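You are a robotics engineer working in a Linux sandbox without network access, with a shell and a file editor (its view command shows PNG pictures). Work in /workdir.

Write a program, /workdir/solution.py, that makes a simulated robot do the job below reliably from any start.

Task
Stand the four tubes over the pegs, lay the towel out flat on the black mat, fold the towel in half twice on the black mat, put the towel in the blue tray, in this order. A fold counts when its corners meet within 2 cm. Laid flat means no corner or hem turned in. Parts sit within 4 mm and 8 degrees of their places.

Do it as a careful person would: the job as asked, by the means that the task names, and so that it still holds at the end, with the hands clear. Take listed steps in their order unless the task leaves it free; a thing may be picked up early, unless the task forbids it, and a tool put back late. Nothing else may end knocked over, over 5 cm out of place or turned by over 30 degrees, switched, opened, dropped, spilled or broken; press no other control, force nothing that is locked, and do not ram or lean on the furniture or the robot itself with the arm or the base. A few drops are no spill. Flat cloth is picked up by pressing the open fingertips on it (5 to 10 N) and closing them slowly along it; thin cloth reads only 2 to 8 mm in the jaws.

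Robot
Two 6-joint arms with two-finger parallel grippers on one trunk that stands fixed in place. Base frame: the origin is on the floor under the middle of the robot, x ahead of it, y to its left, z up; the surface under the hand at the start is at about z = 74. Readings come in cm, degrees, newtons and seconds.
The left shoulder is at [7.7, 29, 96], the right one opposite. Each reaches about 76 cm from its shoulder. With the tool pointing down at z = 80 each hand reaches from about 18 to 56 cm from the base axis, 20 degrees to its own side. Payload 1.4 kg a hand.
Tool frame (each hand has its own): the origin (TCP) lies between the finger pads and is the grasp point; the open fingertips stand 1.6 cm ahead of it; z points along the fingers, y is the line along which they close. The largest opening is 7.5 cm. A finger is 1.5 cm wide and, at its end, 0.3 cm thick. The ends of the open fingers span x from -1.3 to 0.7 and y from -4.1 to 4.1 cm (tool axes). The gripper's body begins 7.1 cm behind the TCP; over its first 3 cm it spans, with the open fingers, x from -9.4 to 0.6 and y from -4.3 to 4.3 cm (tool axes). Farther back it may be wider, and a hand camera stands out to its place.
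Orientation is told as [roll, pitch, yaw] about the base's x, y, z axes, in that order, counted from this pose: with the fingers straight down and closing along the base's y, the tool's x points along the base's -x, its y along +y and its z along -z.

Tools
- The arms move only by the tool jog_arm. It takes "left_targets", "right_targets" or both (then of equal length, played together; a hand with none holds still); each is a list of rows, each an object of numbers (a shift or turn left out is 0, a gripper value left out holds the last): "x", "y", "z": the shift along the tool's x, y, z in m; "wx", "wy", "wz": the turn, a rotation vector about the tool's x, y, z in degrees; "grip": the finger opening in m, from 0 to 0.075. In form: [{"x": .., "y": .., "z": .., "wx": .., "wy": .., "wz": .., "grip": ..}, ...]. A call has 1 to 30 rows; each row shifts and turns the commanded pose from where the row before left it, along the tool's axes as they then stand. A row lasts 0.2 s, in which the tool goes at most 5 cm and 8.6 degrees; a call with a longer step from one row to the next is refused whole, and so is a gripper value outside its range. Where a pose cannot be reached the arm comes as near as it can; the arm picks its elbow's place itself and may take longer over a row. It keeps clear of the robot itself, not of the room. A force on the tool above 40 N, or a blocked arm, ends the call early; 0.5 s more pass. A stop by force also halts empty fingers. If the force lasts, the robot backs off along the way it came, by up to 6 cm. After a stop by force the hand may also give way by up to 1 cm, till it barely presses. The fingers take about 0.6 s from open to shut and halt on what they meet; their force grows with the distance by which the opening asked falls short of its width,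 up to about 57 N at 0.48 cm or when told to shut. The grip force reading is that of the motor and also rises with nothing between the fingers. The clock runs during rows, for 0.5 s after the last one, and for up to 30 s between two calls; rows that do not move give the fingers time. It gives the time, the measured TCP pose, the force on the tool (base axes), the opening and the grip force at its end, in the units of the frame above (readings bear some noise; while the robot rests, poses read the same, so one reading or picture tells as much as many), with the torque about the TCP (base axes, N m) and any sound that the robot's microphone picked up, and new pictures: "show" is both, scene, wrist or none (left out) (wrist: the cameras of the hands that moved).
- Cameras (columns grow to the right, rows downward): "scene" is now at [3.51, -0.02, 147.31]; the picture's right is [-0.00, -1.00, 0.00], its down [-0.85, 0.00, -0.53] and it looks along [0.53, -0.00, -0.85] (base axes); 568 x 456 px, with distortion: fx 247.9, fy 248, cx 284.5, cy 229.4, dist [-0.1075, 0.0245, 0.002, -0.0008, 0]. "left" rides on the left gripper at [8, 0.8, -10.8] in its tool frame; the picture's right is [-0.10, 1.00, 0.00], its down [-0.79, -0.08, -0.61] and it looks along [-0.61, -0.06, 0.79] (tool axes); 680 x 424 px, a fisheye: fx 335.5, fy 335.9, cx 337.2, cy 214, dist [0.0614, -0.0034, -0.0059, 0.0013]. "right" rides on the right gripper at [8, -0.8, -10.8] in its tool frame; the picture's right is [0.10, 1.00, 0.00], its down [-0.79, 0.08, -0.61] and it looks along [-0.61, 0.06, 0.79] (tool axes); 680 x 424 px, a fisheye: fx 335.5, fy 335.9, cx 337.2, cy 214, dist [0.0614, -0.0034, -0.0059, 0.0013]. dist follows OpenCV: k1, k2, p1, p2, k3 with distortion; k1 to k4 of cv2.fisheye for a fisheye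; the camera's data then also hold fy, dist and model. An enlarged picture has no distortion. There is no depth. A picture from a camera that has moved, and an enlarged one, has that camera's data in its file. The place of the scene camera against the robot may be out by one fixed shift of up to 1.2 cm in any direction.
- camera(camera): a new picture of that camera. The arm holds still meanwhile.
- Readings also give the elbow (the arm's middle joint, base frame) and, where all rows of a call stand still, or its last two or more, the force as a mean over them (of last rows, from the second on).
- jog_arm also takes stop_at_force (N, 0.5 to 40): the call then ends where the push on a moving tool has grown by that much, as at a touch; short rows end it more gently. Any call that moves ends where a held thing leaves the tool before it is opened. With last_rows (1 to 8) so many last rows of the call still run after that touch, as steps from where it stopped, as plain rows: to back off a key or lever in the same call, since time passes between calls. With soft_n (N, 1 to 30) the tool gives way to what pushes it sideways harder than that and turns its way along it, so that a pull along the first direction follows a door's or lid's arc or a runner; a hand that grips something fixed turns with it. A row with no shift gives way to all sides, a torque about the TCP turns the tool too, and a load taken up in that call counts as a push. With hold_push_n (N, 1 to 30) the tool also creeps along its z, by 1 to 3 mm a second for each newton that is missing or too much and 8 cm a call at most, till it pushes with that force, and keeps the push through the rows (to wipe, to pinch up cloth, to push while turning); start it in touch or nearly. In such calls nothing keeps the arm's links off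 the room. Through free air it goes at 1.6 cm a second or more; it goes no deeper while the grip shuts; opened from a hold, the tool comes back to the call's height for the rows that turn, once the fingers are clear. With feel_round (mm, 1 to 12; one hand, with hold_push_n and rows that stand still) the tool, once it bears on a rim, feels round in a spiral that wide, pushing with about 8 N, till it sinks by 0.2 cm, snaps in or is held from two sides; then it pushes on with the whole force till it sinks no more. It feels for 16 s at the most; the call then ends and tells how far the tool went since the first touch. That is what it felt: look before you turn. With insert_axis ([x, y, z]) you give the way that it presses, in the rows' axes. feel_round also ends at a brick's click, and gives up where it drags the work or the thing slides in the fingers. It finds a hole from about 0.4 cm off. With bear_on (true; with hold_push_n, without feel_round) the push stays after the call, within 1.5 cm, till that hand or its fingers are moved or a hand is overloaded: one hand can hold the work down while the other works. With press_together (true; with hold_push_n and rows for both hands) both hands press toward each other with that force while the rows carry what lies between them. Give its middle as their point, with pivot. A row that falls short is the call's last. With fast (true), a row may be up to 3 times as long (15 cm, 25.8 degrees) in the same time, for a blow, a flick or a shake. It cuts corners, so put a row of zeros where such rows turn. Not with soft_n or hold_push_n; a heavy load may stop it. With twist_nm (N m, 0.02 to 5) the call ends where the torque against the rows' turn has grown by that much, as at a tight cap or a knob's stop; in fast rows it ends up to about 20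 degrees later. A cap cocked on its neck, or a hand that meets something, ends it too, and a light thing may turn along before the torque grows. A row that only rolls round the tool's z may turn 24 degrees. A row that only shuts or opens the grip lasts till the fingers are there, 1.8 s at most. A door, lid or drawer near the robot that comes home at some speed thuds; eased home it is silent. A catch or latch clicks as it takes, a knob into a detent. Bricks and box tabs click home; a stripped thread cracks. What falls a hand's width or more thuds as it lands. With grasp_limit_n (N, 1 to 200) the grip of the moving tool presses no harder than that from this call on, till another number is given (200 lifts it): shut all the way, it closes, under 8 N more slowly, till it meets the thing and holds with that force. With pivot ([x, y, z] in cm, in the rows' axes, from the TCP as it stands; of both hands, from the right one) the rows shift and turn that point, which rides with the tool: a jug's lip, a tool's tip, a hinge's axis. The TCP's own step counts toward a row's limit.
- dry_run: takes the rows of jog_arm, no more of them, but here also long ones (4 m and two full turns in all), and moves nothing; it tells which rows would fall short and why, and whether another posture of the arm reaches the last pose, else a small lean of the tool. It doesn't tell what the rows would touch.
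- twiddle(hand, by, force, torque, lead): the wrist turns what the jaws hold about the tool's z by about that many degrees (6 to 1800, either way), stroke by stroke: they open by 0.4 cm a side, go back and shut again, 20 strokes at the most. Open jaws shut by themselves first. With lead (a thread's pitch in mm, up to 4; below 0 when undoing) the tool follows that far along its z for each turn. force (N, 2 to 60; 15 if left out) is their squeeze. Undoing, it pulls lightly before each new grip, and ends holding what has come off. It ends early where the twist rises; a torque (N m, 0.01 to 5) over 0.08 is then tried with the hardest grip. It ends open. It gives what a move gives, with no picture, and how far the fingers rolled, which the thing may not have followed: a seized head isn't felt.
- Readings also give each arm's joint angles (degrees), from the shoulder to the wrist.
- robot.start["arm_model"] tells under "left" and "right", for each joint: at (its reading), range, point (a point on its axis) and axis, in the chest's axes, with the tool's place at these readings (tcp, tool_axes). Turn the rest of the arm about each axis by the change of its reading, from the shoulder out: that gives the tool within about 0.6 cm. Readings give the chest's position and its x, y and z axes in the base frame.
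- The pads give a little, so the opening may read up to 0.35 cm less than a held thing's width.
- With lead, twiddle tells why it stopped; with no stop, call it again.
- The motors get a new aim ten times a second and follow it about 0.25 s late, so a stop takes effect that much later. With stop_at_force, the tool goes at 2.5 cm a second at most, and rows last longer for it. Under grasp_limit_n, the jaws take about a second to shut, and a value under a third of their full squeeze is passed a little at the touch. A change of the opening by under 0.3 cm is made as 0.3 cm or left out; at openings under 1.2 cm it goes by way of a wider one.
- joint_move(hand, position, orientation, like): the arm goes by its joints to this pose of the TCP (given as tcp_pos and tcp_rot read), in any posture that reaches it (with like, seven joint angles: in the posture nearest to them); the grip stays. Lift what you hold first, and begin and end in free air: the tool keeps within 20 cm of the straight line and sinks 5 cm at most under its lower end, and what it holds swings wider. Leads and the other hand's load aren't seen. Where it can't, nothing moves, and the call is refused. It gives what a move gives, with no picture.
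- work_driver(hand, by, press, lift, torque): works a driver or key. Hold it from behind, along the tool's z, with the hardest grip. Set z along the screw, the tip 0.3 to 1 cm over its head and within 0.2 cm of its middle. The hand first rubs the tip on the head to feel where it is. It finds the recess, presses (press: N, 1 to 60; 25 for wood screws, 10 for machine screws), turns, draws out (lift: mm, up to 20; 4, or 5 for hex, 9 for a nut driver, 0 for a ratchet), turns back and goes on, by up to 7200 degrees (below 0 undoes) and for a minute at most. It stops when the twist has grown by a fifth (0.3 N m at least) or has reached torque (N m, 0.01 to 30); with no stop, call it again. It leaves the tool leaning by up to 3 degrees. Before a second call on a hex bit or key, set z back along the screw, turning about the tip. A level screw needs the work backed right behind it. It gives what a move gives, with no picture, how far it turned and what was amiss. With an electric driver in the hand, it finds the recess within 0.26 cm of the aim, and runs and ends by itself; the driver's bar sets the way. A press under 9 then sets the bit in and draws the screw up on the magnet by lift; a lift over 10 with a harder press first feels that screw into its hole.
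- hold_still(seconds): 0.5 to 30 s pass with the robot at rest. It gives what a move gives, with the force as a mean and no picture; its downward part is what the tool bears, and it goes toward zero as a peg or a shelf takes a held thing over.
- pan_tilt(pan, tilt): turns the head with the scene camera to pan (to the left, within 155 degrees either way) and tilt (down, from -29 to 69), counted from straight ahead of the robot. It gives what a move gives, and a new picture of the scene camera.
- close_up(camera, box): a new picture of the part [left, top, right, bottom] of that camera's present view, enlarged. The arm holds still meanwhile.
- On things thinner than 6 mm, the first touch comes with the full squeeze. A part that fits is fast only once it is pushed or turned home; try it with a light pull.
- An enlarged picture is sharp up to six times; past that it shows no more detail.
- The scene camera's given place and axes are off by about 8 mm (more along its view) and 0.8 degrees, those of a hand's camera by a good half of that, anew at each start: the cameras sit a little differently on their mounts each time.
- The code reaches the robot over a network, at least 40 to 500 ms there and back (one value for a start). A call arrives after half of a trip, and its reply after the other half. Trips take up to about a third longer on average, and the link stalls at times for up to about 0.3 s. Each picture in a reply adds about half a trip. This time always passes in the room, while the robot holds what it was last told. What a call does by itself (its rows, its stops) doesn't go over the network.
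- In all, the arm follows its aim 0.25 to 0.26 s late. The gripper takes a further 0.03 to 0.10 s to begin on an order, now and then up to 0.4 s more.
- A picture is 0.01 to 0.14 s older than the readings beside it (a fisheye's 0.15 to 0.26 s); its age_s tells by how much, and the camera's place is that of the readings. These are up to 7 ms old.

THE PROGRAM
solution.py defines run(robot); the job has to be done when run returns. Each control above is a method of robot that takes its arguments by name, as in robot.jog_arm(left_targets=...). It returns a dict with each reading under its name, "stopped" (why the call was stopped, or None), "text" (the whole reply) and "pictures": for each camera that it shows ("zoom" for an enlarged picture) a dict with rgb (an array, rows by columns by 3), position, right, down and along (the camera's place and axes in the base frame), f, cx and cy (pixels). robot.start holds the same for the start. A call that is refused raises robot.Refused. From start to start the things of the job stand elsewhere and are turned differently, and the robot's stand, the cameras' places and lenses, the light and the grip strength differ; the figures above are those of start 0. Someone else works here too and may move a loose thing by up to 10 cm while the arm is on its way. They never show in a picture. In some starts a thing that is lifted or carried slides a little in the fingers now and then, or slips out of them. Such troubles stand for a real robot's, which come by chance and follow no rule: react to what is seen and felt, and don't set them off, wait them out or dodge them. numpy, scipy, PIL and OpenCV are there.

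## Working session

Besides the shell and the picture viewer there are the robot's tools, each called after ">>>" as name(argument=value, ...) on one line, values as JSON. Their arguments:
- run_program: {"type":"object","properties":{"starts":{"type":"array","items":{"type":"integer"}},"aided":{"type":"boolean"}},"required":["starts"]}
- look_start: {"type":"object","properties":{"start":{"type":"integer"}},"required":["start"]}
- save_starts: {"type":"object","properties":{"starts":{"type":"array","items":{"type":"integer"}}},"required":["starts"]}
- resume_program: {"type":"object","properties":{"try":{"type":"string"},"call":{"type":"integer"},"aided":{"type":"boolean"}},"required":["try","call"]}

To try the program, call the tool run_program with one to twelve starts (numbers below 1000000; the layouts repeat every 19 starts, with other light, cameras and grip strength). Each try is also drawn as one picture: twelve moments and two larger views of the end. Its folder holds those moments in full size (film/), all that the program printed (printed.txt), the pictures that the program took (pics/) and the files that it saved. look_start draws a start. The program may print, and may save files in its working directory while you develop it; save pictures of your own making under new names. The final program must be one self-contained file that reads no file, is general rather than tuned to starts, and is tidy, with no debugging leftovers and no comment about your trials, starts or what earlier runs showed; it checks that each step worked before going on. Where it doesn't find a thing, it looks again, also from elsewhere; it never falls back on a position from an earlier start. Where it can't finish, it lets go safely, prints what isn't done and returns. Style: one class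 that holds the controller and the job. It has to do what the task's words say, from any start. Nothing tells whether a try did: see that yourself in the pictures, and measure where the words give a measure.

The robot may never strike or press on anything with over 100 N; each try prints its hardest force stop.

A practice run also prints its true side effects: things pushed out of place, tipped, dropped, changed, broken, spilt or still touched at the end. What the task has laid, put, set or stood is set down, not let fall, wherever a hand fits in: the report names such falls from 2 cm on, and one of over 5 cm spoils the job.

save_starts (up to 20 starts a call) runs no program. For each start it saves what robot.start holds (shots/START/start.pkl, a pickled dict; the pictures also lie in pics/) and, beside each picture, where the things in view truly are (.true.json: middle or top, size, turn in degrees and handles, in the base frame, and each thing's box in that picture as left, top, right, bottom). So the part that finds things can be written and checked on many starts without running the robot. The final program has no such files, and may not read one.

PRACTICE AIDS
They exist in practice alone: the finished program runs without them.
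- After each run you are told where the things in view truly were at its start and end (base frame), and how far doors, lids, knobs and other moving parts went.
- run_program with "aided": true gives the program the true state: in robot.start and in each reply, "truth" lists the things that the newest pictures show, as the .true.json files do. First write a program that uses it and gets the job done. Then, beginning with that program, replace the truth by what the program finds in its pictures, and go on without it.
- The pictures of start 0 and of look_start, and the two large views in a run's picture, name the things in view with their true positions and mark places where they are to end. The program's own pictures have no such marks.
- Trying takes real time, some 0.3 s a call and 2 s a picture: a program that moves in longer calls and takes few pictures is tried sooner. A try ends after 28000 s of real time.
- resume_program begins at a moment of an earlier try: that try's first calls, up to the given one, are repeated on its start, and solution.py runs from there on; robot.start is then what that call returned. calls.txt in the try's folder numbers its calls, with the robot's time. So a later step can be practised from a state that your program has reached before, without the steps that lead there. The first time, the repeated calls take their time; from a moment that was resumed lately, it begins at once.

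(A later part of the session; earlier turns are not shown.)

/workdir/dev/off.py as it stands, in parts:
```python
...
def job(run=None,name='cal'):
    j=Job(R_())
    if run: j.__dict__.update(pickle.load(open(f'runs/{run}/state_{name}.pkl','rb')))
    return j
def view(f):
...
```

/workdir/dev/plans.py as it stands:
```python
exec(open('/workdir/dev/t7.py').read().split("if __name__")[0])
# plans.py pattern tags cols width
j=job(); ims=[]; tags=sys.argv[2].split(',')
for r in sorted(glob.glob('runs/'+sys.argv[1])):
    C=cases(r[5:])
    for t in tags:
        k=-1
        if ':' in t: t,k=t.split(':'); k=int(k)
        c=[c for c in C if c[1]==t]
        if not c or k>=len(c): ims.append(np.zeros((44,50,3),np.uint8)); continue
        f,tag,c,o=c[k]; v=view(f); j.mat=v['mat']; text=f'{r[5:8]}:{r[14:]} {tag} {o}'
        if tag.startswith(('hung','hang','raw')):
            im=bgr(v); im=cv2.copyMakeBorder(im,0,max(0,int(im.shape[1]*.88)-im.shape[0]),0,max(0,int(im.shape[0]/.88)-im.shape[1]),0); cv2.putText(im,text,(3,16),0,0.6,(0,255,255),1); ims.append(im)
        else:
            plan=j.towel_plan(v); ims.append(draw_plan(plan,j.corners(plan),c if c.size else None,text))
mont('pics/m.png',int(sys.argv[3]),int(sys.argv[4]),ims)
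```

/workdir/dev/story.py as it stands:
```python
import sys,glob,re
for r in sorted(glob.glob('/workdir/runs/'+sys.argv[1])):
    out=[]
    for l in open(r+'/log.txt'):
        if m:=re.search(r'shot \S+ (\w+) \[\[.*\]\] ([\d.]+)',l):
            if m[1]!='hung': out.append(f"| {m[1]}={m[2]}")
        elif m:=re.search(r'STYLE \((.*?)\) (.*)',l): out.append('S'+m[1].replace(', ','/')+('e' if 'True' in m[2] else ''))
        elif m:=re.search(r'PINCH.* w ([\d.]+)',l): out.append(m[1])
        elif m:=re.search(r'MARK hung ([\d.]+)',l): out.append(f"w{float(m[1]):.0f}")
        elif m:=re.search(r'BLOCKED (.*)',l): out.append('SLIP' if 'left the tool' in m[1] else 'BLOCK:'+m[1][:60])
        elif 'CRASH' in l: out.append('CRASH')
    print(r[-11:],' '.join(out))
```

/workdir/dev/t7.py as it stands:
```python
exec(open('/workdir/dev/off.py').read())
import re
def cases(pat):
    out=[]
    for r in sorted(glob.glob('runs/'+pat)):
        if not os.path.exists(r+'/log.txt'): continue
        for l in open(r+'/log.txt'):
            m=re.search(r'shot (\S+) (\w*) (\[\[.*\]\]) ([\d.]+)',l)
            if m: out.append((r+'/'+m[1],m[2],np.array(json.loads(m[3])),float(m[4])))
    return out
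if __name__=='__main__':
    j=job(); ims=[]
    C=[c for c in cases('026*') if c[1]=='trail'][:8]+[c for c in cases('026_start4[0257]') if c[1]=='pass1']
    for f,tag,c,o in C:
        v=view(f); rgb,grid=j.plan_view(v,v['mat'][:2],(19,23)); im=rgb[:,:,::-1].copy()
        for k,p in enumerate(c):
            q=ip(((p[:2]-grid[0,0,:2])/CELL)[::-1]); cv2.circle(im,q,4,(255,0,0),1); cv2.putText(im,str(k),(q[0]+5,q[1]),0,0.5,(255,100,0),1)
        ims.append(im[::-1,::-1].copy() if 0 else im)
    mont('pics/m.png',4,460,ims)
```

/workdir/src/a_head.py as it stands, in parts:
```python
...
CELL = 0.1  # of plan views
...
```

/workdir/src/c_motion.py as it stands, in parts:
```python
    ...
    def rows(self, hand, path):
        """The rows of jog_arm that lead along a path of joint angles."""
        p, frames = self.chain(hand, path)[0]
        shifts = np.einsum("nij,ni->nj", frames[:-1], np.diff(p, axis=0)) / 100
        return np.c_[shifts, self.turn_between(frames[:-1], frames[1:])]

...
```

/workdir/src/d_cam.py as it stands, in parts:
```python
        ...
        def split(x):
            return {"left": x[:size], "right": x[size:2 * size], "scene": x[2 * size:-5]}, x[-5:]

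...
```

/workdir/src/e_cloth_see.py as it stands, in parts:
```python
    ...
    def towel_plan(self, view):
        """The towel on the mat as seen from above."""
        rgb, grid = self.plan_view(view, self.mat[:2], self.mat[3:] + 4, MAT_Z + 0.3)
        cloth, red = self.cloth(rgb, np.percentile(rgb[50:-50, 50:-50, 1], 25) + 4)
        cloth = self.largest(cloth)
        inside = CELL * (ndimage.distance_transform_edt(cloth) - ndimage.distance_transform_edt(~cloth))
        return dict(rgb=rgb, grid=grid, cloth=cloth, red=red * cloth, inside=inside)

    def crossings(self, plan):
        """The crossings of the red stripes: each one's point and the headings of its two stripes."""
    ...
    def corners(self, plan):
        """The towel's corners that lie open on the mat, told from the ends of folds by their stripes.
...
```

View /workdir/pics/m.png

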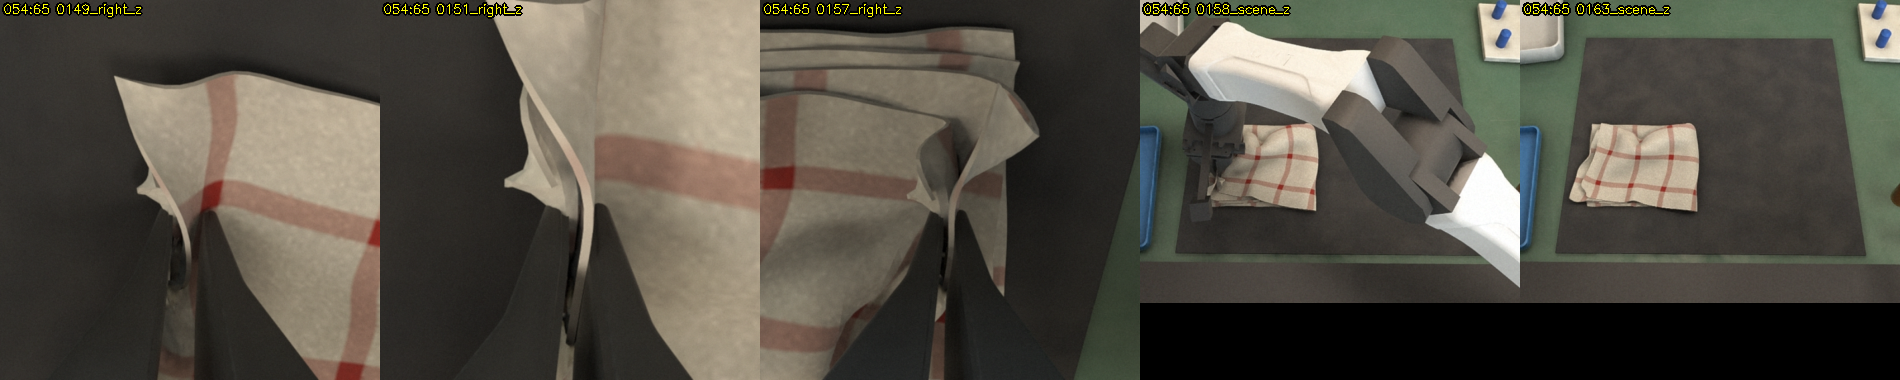

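```bash
cd /workdir; cat > dev/t15.py <<'E'
exec(open('/workdir/dev/t7.py').read().split("if __name__")[0])
j=job(); rows=[]
for f,tag,c,o in cases('03[3-6]*')+cases('04[56]*')+cases('052*'):
    if tag in('hung','hang','raw','trail','high') or o<0.93: continue
    v=view(f); j.mat=v['mat']; plan=j.towel_plan(v); C=j.corners(plan); X=j.crossings(plan)
    rows.append((o,round(plan['cloth'].sum()*CELL**2),len(X),len(C),[round(float(k['missing']),1) for k in C],f[5:]))
for r in sorted(rows)[::2]: print(*r)
E
python3 dev/t15.py
```

```text
0.94 798 33 3 [-0.1, 0.1, 0.4] 036_start63/v/0124_scene_z
0.95 714 33 3 [0.6, -0.1, 0.2] 036_start68/v/0157_scene_z
0.96 817 35 4 [-0.0, 0.1, 0.6, 0.6] 036_start63/v/0136_scene_z
0.98 842 35 3 [0.3, 0.5, 0.8] 036_start64/v/0159_scene_z
0.98 846 35 4 [0.2, -0.2, 0.7, 1.0] 036_start64/v/0124_scene_z
0.98 853 34 4 [0.1, 0.3, 0.6, 1.5] 036_start64/v/0180_scene_z
0.99 851 34 3 [0.3, 0.1, 1.3] 036_start65/v/0122_scene_z
0.99 852 35 4 [0.1, 0.3, 0.8, 0.6] 036_start69/v/0237_scene_z
0.99 854 35 4 [-0.1, 0.3, 0.8, 1.2] 036_start65/v/0166_scene_z
0.99 867 35 4 [0.3, 0.4, 1.2, 0.4] 036_start65/v/0189_scene_z
1.0 854 35 4 [0.1, 0.2, 0.4, 1.1] 036_start69/v/0136_scene_z
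1.0 858 35 4 [-0.1, 0.2, 1.0, 1.0] 036_start69/v/0183_scene_z
1.0 861 35 3 [0.1, -0.0, 1.2] 036_start65/v/0111_scene_z
1.0 861 35 3 [0.2, -0.0, 1.3] 052_start65/v/0112_scene_z
1.0 864 35 4 [0.1, 0.3, 0.3, 1.1] 036_start69/v/0217_scene_z
1.0 866 35 4 [0.2, 0.2, 0.3, 1.2] 036_start69/v/0204_scene_z
1.0 868 35 4 [-0.1, 0.2, 0.5, -0.1] 052_start65/v/0134_scene_z
1.0 869 35 4 [0.2, 0.5, 0.4, 0.5] 036_start63/v/0169_scene_z
1.0 870 35 4 [0.5, 0.4, 0.3, 0.4] 046_start65/v/0138_scene_z
```

```bash
cd /workdir; python3 dev/story.py '036*' | sed 's/S1[.0-9/]*//g' | cut -c1-330; python3 dev/plans.py '036_start6[2678]' trail:0,lay:0,lay:1,lay:2,lay:3,lay:5 6 310
```

```text
036_start62 | trail=0.37  0.19 w29 | lay=0.34 e 0.19 0.24 w18 | lay=0.36 e 0.16 0.03 | lay=0.35 e 0.22 0.24 BLOCK:stopped in row 12 (left hand): the force on the tool passed  CRASH
036_start63 | trail=0.27  0.16 w22 | lay=0.62 e 0.0 0.16 | lay=0.62 e 0.16 0.24 w30 | lay=0.94 e 0.16 0.0 | lay=0.96 e 0.16 0.16 w31 | lay=1.0 e SLIP | lay=1.0 e 0.16 0.18 w30 | lay=1.0 e 0.13 0.16 w31 | lay=1.0 e 0.16 0.2 w31 | lay=1.0
036_start64 | trail=0.29  0.18 w28 | lay=0.42 e 0.21 0.18 w31 | lay=0.99 e 0.13 0.0 | lay=0.98 e 0.18 0.18 w31 | lay=0.98 e SLIP | lay=0.98 e 0.13 0.16 w33 | lay=0.98 e 0.0 0.16 | lay=0.98 e 0.0 0.16 | lay=0.97 e SLIP | lay=0.94
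036_start65 | trail=0.36  0.21 w31 | lay=0.59 e 0.2 0.18 w31 | lay=1.0 e 0.0 0.17 | lay=0.99 e 0.0 0.12 | lay=0.99 e 0.17 0.18 w30 | lay=0.99 e 0.0 0.16 | lay=0.99 e 0.2 0.16 w32 | lay=0.99 e SLIP | trail=0.49  0.17 w41 | lay=0.57
036_start66 | trail=0.3  0.21 SLIP | trail=0.27  0.21 w31 | lay=0.44 e SLIP | lay=0.44 e SLIP | lay=0.44 e 0.0 0.24 | lay=0.44 e 0.0 0.27 | lay=0.43 e SLIP | lay=0.43 e 0.12 0.18 w39 | lay=0.48 e 0.12 0.21 w30 | lay=0.99
036_start67 | trail=0.33  0.19 w27 | lay=0.51 e 0.0 0.22 | lay=0.51 e 0.24 0.19 w22 BLOCK:a pose was out of reach [0.22, 0.19] | lay=0.29 e 0.0 0.0 | lay=0.3 e 0.0 0.24 | lay=0.31 e 0.0 0.22 | lay=0.33 e 0.17 0.19 w25 | lay=0.45 e 0.0 0.0 | lay=0.45 e 0.0 0.22 | lay=0.45
036_start68 | trail=0.31  0.22 w29 | lay=0.35 e 0.36 0.0 | lay=0.36 e 0.07 0.16 w41 | lay=0.55 e 0.22 0.28 w31 | lay=0.95 e SLIP | trail=0.42  0.25 w36 | lay=0.56 e 0.22 0.18 w35 | lay=0.56 e 0.0 0.18 | lay=0.56  0.17 0.19 w35 | lay=0.52
036_start69 | trail=0.24  0.2 w25 | lay=0.47 e 0.11 0.15 w25 | lay=1.0 e 0.2 0.13 w30 | lay=1.0 e SLIP | lay=1.0 e 0.13 0.15 w32 | lay=1.0 e 0.0 0.0 | lay=1.0 e 0.07 0.18 w32 | lay=1.0 e SLIP | lay=1.0 e 0.2 0.2 w31 | lay=0.99
036_start70 | trail=0.27  0.16 w27 | lay=0.46 e 0.0 0.16 | lay=0.47 e SLIP | lay=0.47 e 0.16 0.2 w30 | lay=0.69 e 0.0 0.0 | lay=0.69 e 0.2 0.16 w31 | lay=0.89 e SLIP | trail=0.39  0.2 w37 | lay=0.53  0.2 0.12 w39 | lay=0.54
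```

View /workdir/pics/m.png

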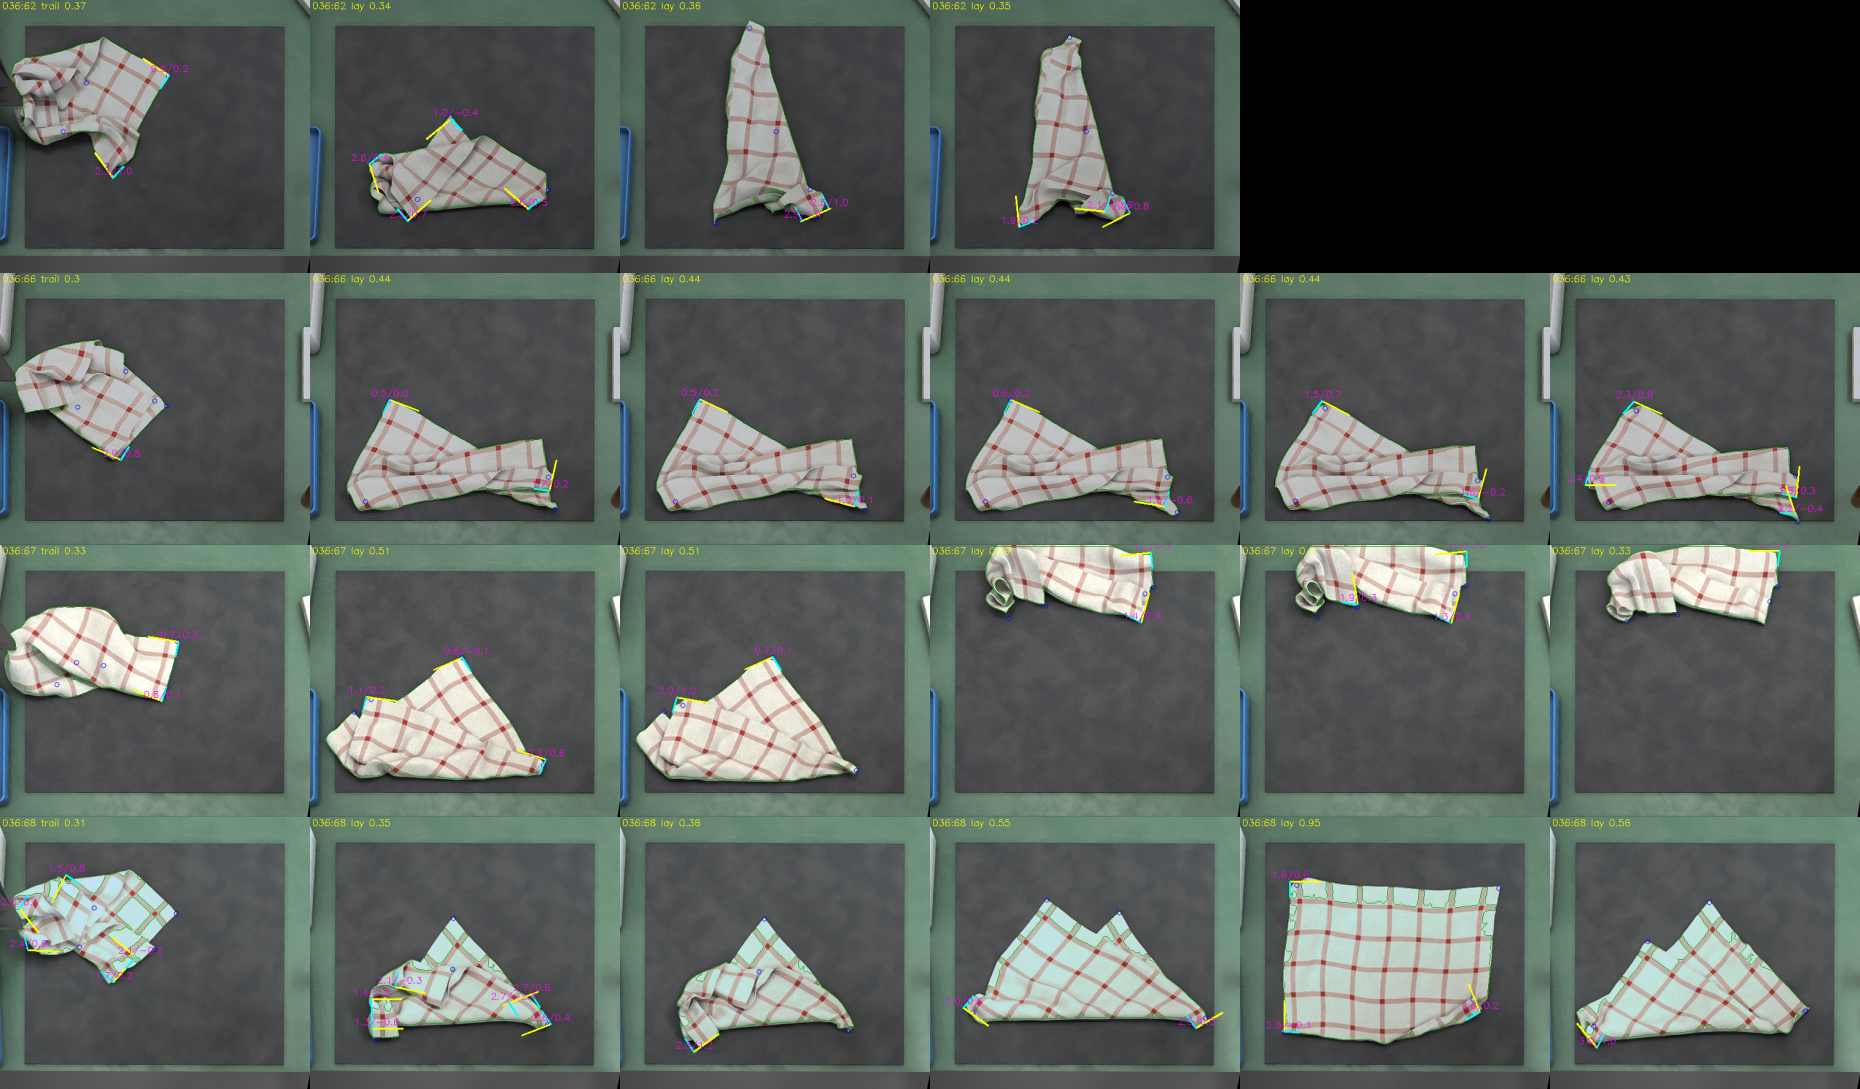

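```bash
cd /workdir; wc -l src/*.py dev/mixin.py dev/fold_lib.py; cat src/a_head.py src/b_geom.py
```

```text
   85 src/a_head.py
  173 src/b_geom.py
  138 src/c_motion.py
  206 src/d_cam.py
   81 src/e_cloth_see.py
  156 src/f_cloth.py
   73 dev/mixin.py
   36 dev/fold_lib.py
  948 total
"""Stand four tubes over the pegs, spread the towel, fold it twice and put it in the tray.

Lengths are in cm and angles in degrees.  A pose is (position, 3 x 3 axes) of a hand's TCP.
"""
import itertools

import cv2
import numpy as np
from scipy import ndimage
from scipy.optimize import least_squares
from scipy.spatial.transform import Rotation

HANDS = ("left", "right")
OTHER = {"left": "right", "right": "left"}
SIDE = {"left": 1, "right": -1}
AHEAD, LEFT, UP = np.eye(3)
FINGERS_DOWN = np.diag([-1.0, 1.0, -1.0])

# The arm, with the joints in the order: yaw, shoulder, elbow, wrist pitch, wrist side, roll.
ARM_BASE = {"left": np.array([6.0, 30.0, 96.0]), "right": np.array([6.0, -30.0, 96.0])}
SHOULDER, UPPER_ARM, FOREARM, WRIST, HAND = 2.0, 26.4, (24.5, 6.0), 7.4, np.array([4.4, 0, 16.63])
LINKS = (([0, 0, 0], 2, 1, 0), ([SHOULDER, 0, 0], 1, 1, 0), ([0, 0, UPPER_ARM], 1, 1, 90),  # offset, axis, sign, zero
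         ([FOREARM[0], 0, FOREARM[1]], 1, 1, 90), ([0, 0, -WRIST], 0, 1, 0), ([0, 0, 0], 2, -1, 0))
JOINT_LOW = np.array([-140.0, -75.0, 15.0, -88.0, -88.0, -118.0])
JOINT_HIGH = np.array([140.0, 118.0, 175.0, 88.0, 88.0, 118.0])
FRICTION = np.array([0.35, 1.3, 0.9, 0.75, 0.9, 0.8])  # how far a moving joint trails its aim
SAG = np.array([0.0, 0.2, 0.0, 0.1, 0.0, 0.0])
LAG = np.array([0.0, 0.0, 0.0, 0.7, 0.5, 0.5])  # in rows: the wrist follows later than the arm
STIFFNESS = np.array([80.0, 80.0, 80.0, 10.0, 10.0, 10.0])  # N m / rad
ROW_NAMES, ROW_LIMITS = ("x", "y", "z", "wx", "wy", "wz"), np.array([0.0495, 8.5])
FINGERTIP = np.array([0.0, 0.0, 1.6])
# The robot's shape: balls that hold hand, forearm and upper arm, points on the hand's body and
# camera (both in the tool's axes), and the rounded front edge (x, z, radius) of its plate.
HAND_BALLS = np.array([[0, 0, 0], [-4.4, 0, -9], [8, 0, -10.8], [-4.4, 0, -17]])
BALL_SIZES = np.r_[3.5, 7.7, 3.5, 6.5, [6.0] * 3, 8.0, [3.0] * 7]
HAND_SKIN = np.array([*itertools.product((-9.4, -6, -2.7, 0.6), (-4.3, -1.4, 1.4, 4.3), (-7.1,)),
                      *itertools.product((-9.4, 0.6), (-4.3, -1.4, 1.4, 4.3), (-10, -13)),
                      *itertools.product((6, 10), (-2.5, 0, 2.5), (-12.6, -9))])
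PLATE_EDGE = (14.1, 82.3, 3.5)
PLATE_TOP = np.array([[15, 15, 86], [15, -15, 86], [7, -15, 86], [7, 15, 86]])
ROOM = 2.0  # what is wanted round the arm
# What the hand hides of its own camera's picture, and how unsure the calibrated figures are.
OWN_HAND = np.array([[60, 424], [85, 310], [165, 200], [235, 148], [280, 148], [275, 315],
                     [395, 315], [395, 148], [450, 148], [520, 200], [600, 310], [620, 424]])
ARM_DOUBT = np.r_[2, 2, 2, 3, 3, 3, 0.5, 0.5, 1.2, 1.2, 1.2, 0.3, 0.3, 0.3, 0.3, 0.3, 0.5, 0.4, 0.4, 0.4]
SCENE_DOUBT = np.r_[1.0, 1.0, 1.2, 0.8, 0.8, 0.8]
# Postures over the mat for calibrating: ahead, outward, height; heading inward, lean, tip inward.
CALIBRATION = ((-19, 18, 20, -20, 10, 30), (-7, 12, 11, -20, -30, 10), (-5, 1, 11, -30, -20, 10),
               (-8, 6, 11, -50, 20, 30), (6, 7, 11, 0, 20, 0), (-16, -2, 20, 30, 10, 0),
               (3, 17, 14, 110, 20, -10), (-17, 16, 14, 70, -20, -10))

TABLE_Z, MAT_Z = 74.0, 74.3
CELL = 0.1  # of plan views
GREY = 60.0  # pictures are balanced so that the robot's own dark grey has this value
TOWEL = (32.5, 24.5)  # length and width
HEM = (1.1, 3.6)  # how far the outermost red stripes may be from the towel's edges
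FLING = 14.0  # cm a row: so fast that the cloth's free edge trails behind


class Unfinished(Exception):
    """A step could not be done."""


class Blocked(Unfinished):
    """A hand met something, or lost what it held."""


class Job:
    """The controller and the job."""

    def __init__(self, robot):
        self.robot = robot
        self.now = dict(robot.start)
        self.arm_error = {hand: np.zeros(len(ARM_DOUBT)) for hand in HANDS}
        self.scene_error = np.zeros(6)
        self.gains = {}
        self.sightings = []
        self.mat = None  # x, y, yaw, half depth, half width
        self.wall = np.inf  # its y
        self.obstacles = {}  # upright cylinders: x, y, radius, top
        self.sent, self.goal, self.lead = {}, {}, {}
        self.tabs = {}  # how the cloth lies in each hand that holds it
        turns = np.stack(self.every(*[np.arange(-96, 97, 12)] * 3), -1)
        self.nudges = Rotation.from_rotvec(turns[self.length(turns) < 100], degrees=True).as_matrix()

    # ------------------------------------------------------------------ geometry

    @staticmethod
    def turn(vector):
        """Rotation matrix of a rotation vector."""
        return cv2.Rodrigues(np.radians(np.asarray(vector, float)))[0]

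    @staticmethod
    def turn_between(a, b):
        """Rotation vector, in the axes a, that leads from the axes a to the axes b."""
        return Rotation.from_matrix(np.swapaxes(a, -1, -2) @ b).as_rotvec(degrees=True)

    @staticmethod
    def angle_between(a, b):
        return np.degrees(np.arccos(np.clip(((a * b).sum((-2, -1)) - 1) / 2, -1, 1)))

    @staticmethod
    def about(axis, angle):
        """Rotation matrices for angles about the x, y or z axis (0, 1 or 2)."""
        c, s = np.cos(np.radians(angle)), np.sin(np.radians(angle))
        i, j = (axis + 1) % 3, (axis + 2) % 3
        m = np.zeros(np.shape(angle) + (3, 3))
        m[..., axis, axis], m[..., i, i], m[..., j, j], m[..., j, i], m[..., i, j] = 1, c, c, s, -s
        return m

    @staticmethod
    def length(v):
        return np.linalg.norm(v, axis=-1)

    def unit(self, v):
        return np.asarray(v, float) / (self.length(v)[..., None] + 1e-12)

    @staticmethod
    def heading(v):
        return np.degrees(np.arctan2(v[..., 1], v[..., 0]))

    def level(self, heading):
        """Level unit vector with this heading."""
        return self.about(2, heading)[..., 0]

    @staticmethod
    def every(*ranges):
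        """All combinations of the values, as one flat array for each range."""
        return [values.ravel() for values in np.meshgrid(*ranges, indexing="ij")]

    def axes(self, heading=0.0, lean=0.0, side=0.0):
        """Tool axes: the fingers lean from straight down toward the heading, then to its left."""
        return self.about(2, heading) @ self.about(1, np.negative(lean)) @ self.about(0, side) @ FINGERS_DOWN

    def chain(self, hand, q):
        """Nominal pose at the joint angles q, and each joint's point and axis."""
        p, frame, points, spins = ARM_BASE[hand] + 0 * q[..., :3], np.eye(3), [], []
        for joint, (offset, axis, sign, zero) in enumerate(LINKS):
            p = p + frame @ offset
            frame = frame @ self.about(axis, sign * (q[..., joint] - zero))
            points.append(p)
            spins.append(sign * frame[..., axis])
        frame = frame @ FINGERS_DOWN
        return (p + frame @ HAND, frame), np.stack(points, -2), np.stack(spins, -2)

    def solve(self, hand, pose):
        """Nominal joint angles for a pose; out of reach the elbow comes out under its limit."""
        p, frame = pose
        wrist = p - frame @ HAND - ARM_BASE[hand]
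        yaw = self.heading(wrist)
        frame = self.about(2, -yaw) @ frame
        side, pitch = np.arcsin(np.clip(frame[..., 1, 2], -1, 1)), np.arctan2(frame[..., 0, 2], -frame[..., 2, 2])
        roll = np.arctan2(frame[..., 1, 0], frame[..., 1, 1])
        r = self.length(wrist[..., :2]) - SHOULDER - WRIST * np.sin(pitch)
        h = wrist[..., 2] + WRIST * np.cos(pitch)
        fore = np.hypot(*FOREARM)
        c = (r * r + h * h - UPPER_ARM ** 2 - fore ** 2) / (2 * UPPER_ARM * fore)
        bend = np.arccos(np.clip(c, -1, 1))
        shoulder = np.arctan2(r, h) - np.arctan2(fore * np.sin(bend), UPPER_ARM + fore * np.cos(bend))
        elbow = bend + np.arctan2(FOREARM[1], FOREARM[0])
        shoulder, elbow, pitch, side, roll = np.degrees([shoulder, elbow, pitch, side, roll])
        beyond = 100 * np.maximum(c - 1, 0)
        return np.stack([yaw, shoulder, elbow - beyond, 180 - pitch - shoulder - elbow, side, roll], -1)

    @staticmethod
    def joint_errors(q, error):
        """True less read joint angles: fixed offsets, and the bending under the arm's weight."""
        upper, fore = np.sin(np.radians(q[..., 1:2])), np.sin(np.radians(q[..., 1:2] + q[..., 2:3] - 14))
        return error[:6] + error[6] * (upper + fore) * np.eye(6)[1] + error[7] * fore * np.eye(6)[2]

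    def true_pose(self, hand, q, error=None):
        """Where the hand really is when its joints read q."""
        error = self.arm_error[hand] if error is None else error
        p, frame = self.chain(hand, q + self.joint_errors(q, error))[0]
        tilt = self.turn(error[11:14])
        return ARM_BASE[hand] + error[8:11] + (p - ARM_BASE[hand]) @ tilt.T, tilt @ frame

    def joints_for(self, hand, pose):
        """The joint readings at which the hand really has this pose."""
        error = self.arm_error[hand]
        tilt = self.turn(error[11:14])
        q = self.solve(hand, (ARM_BASE[hand] + (pose[0] - ARM_BASE[hand] - error[8:11]) @ tilt, tilt.T @ pose[1]))
        return q - self.joint_errors(q, error)

    def joints(self, hand):
        q = np.delete(np.array(self.now[hand + "_joint angles"], float), 2) - [0, 0, 0, 0, 90, 0]
        return q * ([-1, 1, 1, 1, 1, -1] if hand == "left" else [1, 1, 1, 1, -1, 1])

    def pose(self, hand):
        return self.true_pose(hand, self.joints(hand))

    def aim(self, hand):
        """The pose that the hand was last sent to."""
        return self.true_pose(hand, self.goal[hand])

    @staticmethod
    def at_tip(tip, frame):
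        """The pose that puts the fingertips at a point."""
        return np.asarray(tip, float) - frame @ FINGERTIP, frame

    def tip(self, hand):
        p, frame = self.pose(hand)
        return p + frame @ FINGERTIP

    def bearing(self, hand, point):
        return self.heading(point - ARM_BASE[hand])

    # ------------------------------------------------------------- room to move

    @staticmethod
    def carried(pose, points):
        """Where points that are given in the tool's axes lie at a pose."""
        return pose[0][..., None, :] + points @ np.swapaxes(pose[1], -1, -2)

    def balls(self, hand, q):
        """The middles of the balls (BALL_SIZES) that hold the hand, the forearm and the upper arm."""
        pose, points, _ = self.chain(hand, q)
        shoulder, elbow, wrist = np.moveaxis(points[..., 1:4, :], -2, 0)
        return np.concatenate([self.carried(pose, HAND_BALLS), np.linspace(wrist, elbow, 4, axis=-2),
                               np.linspace(elbow, shoulder, 7, axis=-2)], -2)

    def gap(self, balls, others, sizes=BALL_SIZES, other_sizes=BALL_SIZES):
        between = self.length(balls[..., :, None, :] - others[..., None, :, :])
        return (between - sizes[:, None] - other_sizes).min((-2, -1))

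    def room(self, hand, pose, other=None):
        """How far, in cm, the arm at poses stays from its limits, the robot, the wall and what is on the table.

        other is the pose of the other hand, where that one matters.
        """
        q = self.joints_for(hand, pose)
        balls, skin = self.balls(hand, q), self.carried(pose, HAND_SKIN)
        plate = np.hypot(np.maximum(balls[..., :4, 0] - PLATE_EDGE[0], 0), balls[..., :4, 2] - PLATE_EDGE[1])
        rooms = [np.minimum(q - JOINT_LOW, JOINT_HIGH - q).min(-1) / 3,
                 (plate - PLATE_EDGE[2] - BALL_SIZES[:4]).min(-1),
                 self.gap(balls[..., :4, :], balls[..., 8:, :], BALL_SIZES[:4], BALL_SIZES[8:]),
                 (self.wall - balls[..., 1] - BALL_SIZES).min(-1),
                 skin[..., 2].min(-1) - TABLE_Z]
        for x, y, radius, top in self.obstacles.values():
            rooms.append(np.maximum(self.length(skin[..., :2] - [x, y]) - radius, skin[..., 2] - top).min(-1))
        if other is not None:
            rooms.append(self.gap(balls, self.balls(OTHER[hand], self.joints_for(OTHER[hand], other))))
        return np.min(rooms, axis=0)

    def best(self, hand, tips, frames, cost, other=None):
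        """The number of the cheapest of the axes with room at all its fingertip points, and that room."""
        room = np.min([self.room(hand, self.at_tip(tip, frames), other) for tip in tips], axis=0)
        number = np.argmin(cost + 40 * np.maximum(ROOM - room, 0))
        return number, room[number]

    def easy(self, hand, tip, frame, before=None):
        """The fingertips at a point, with axes that have room and are near to the given ones."""
        cost = self.angle_between(np.eye(3), self.nudges)
        frames = frame @ self.nudges
        if before is not None:
            cost = cost + 0.5 * self.angle_between(before, frames)
        return self.at_tip(tip, frames[self.best(hand, [tip], frames, cost)[0]])
```

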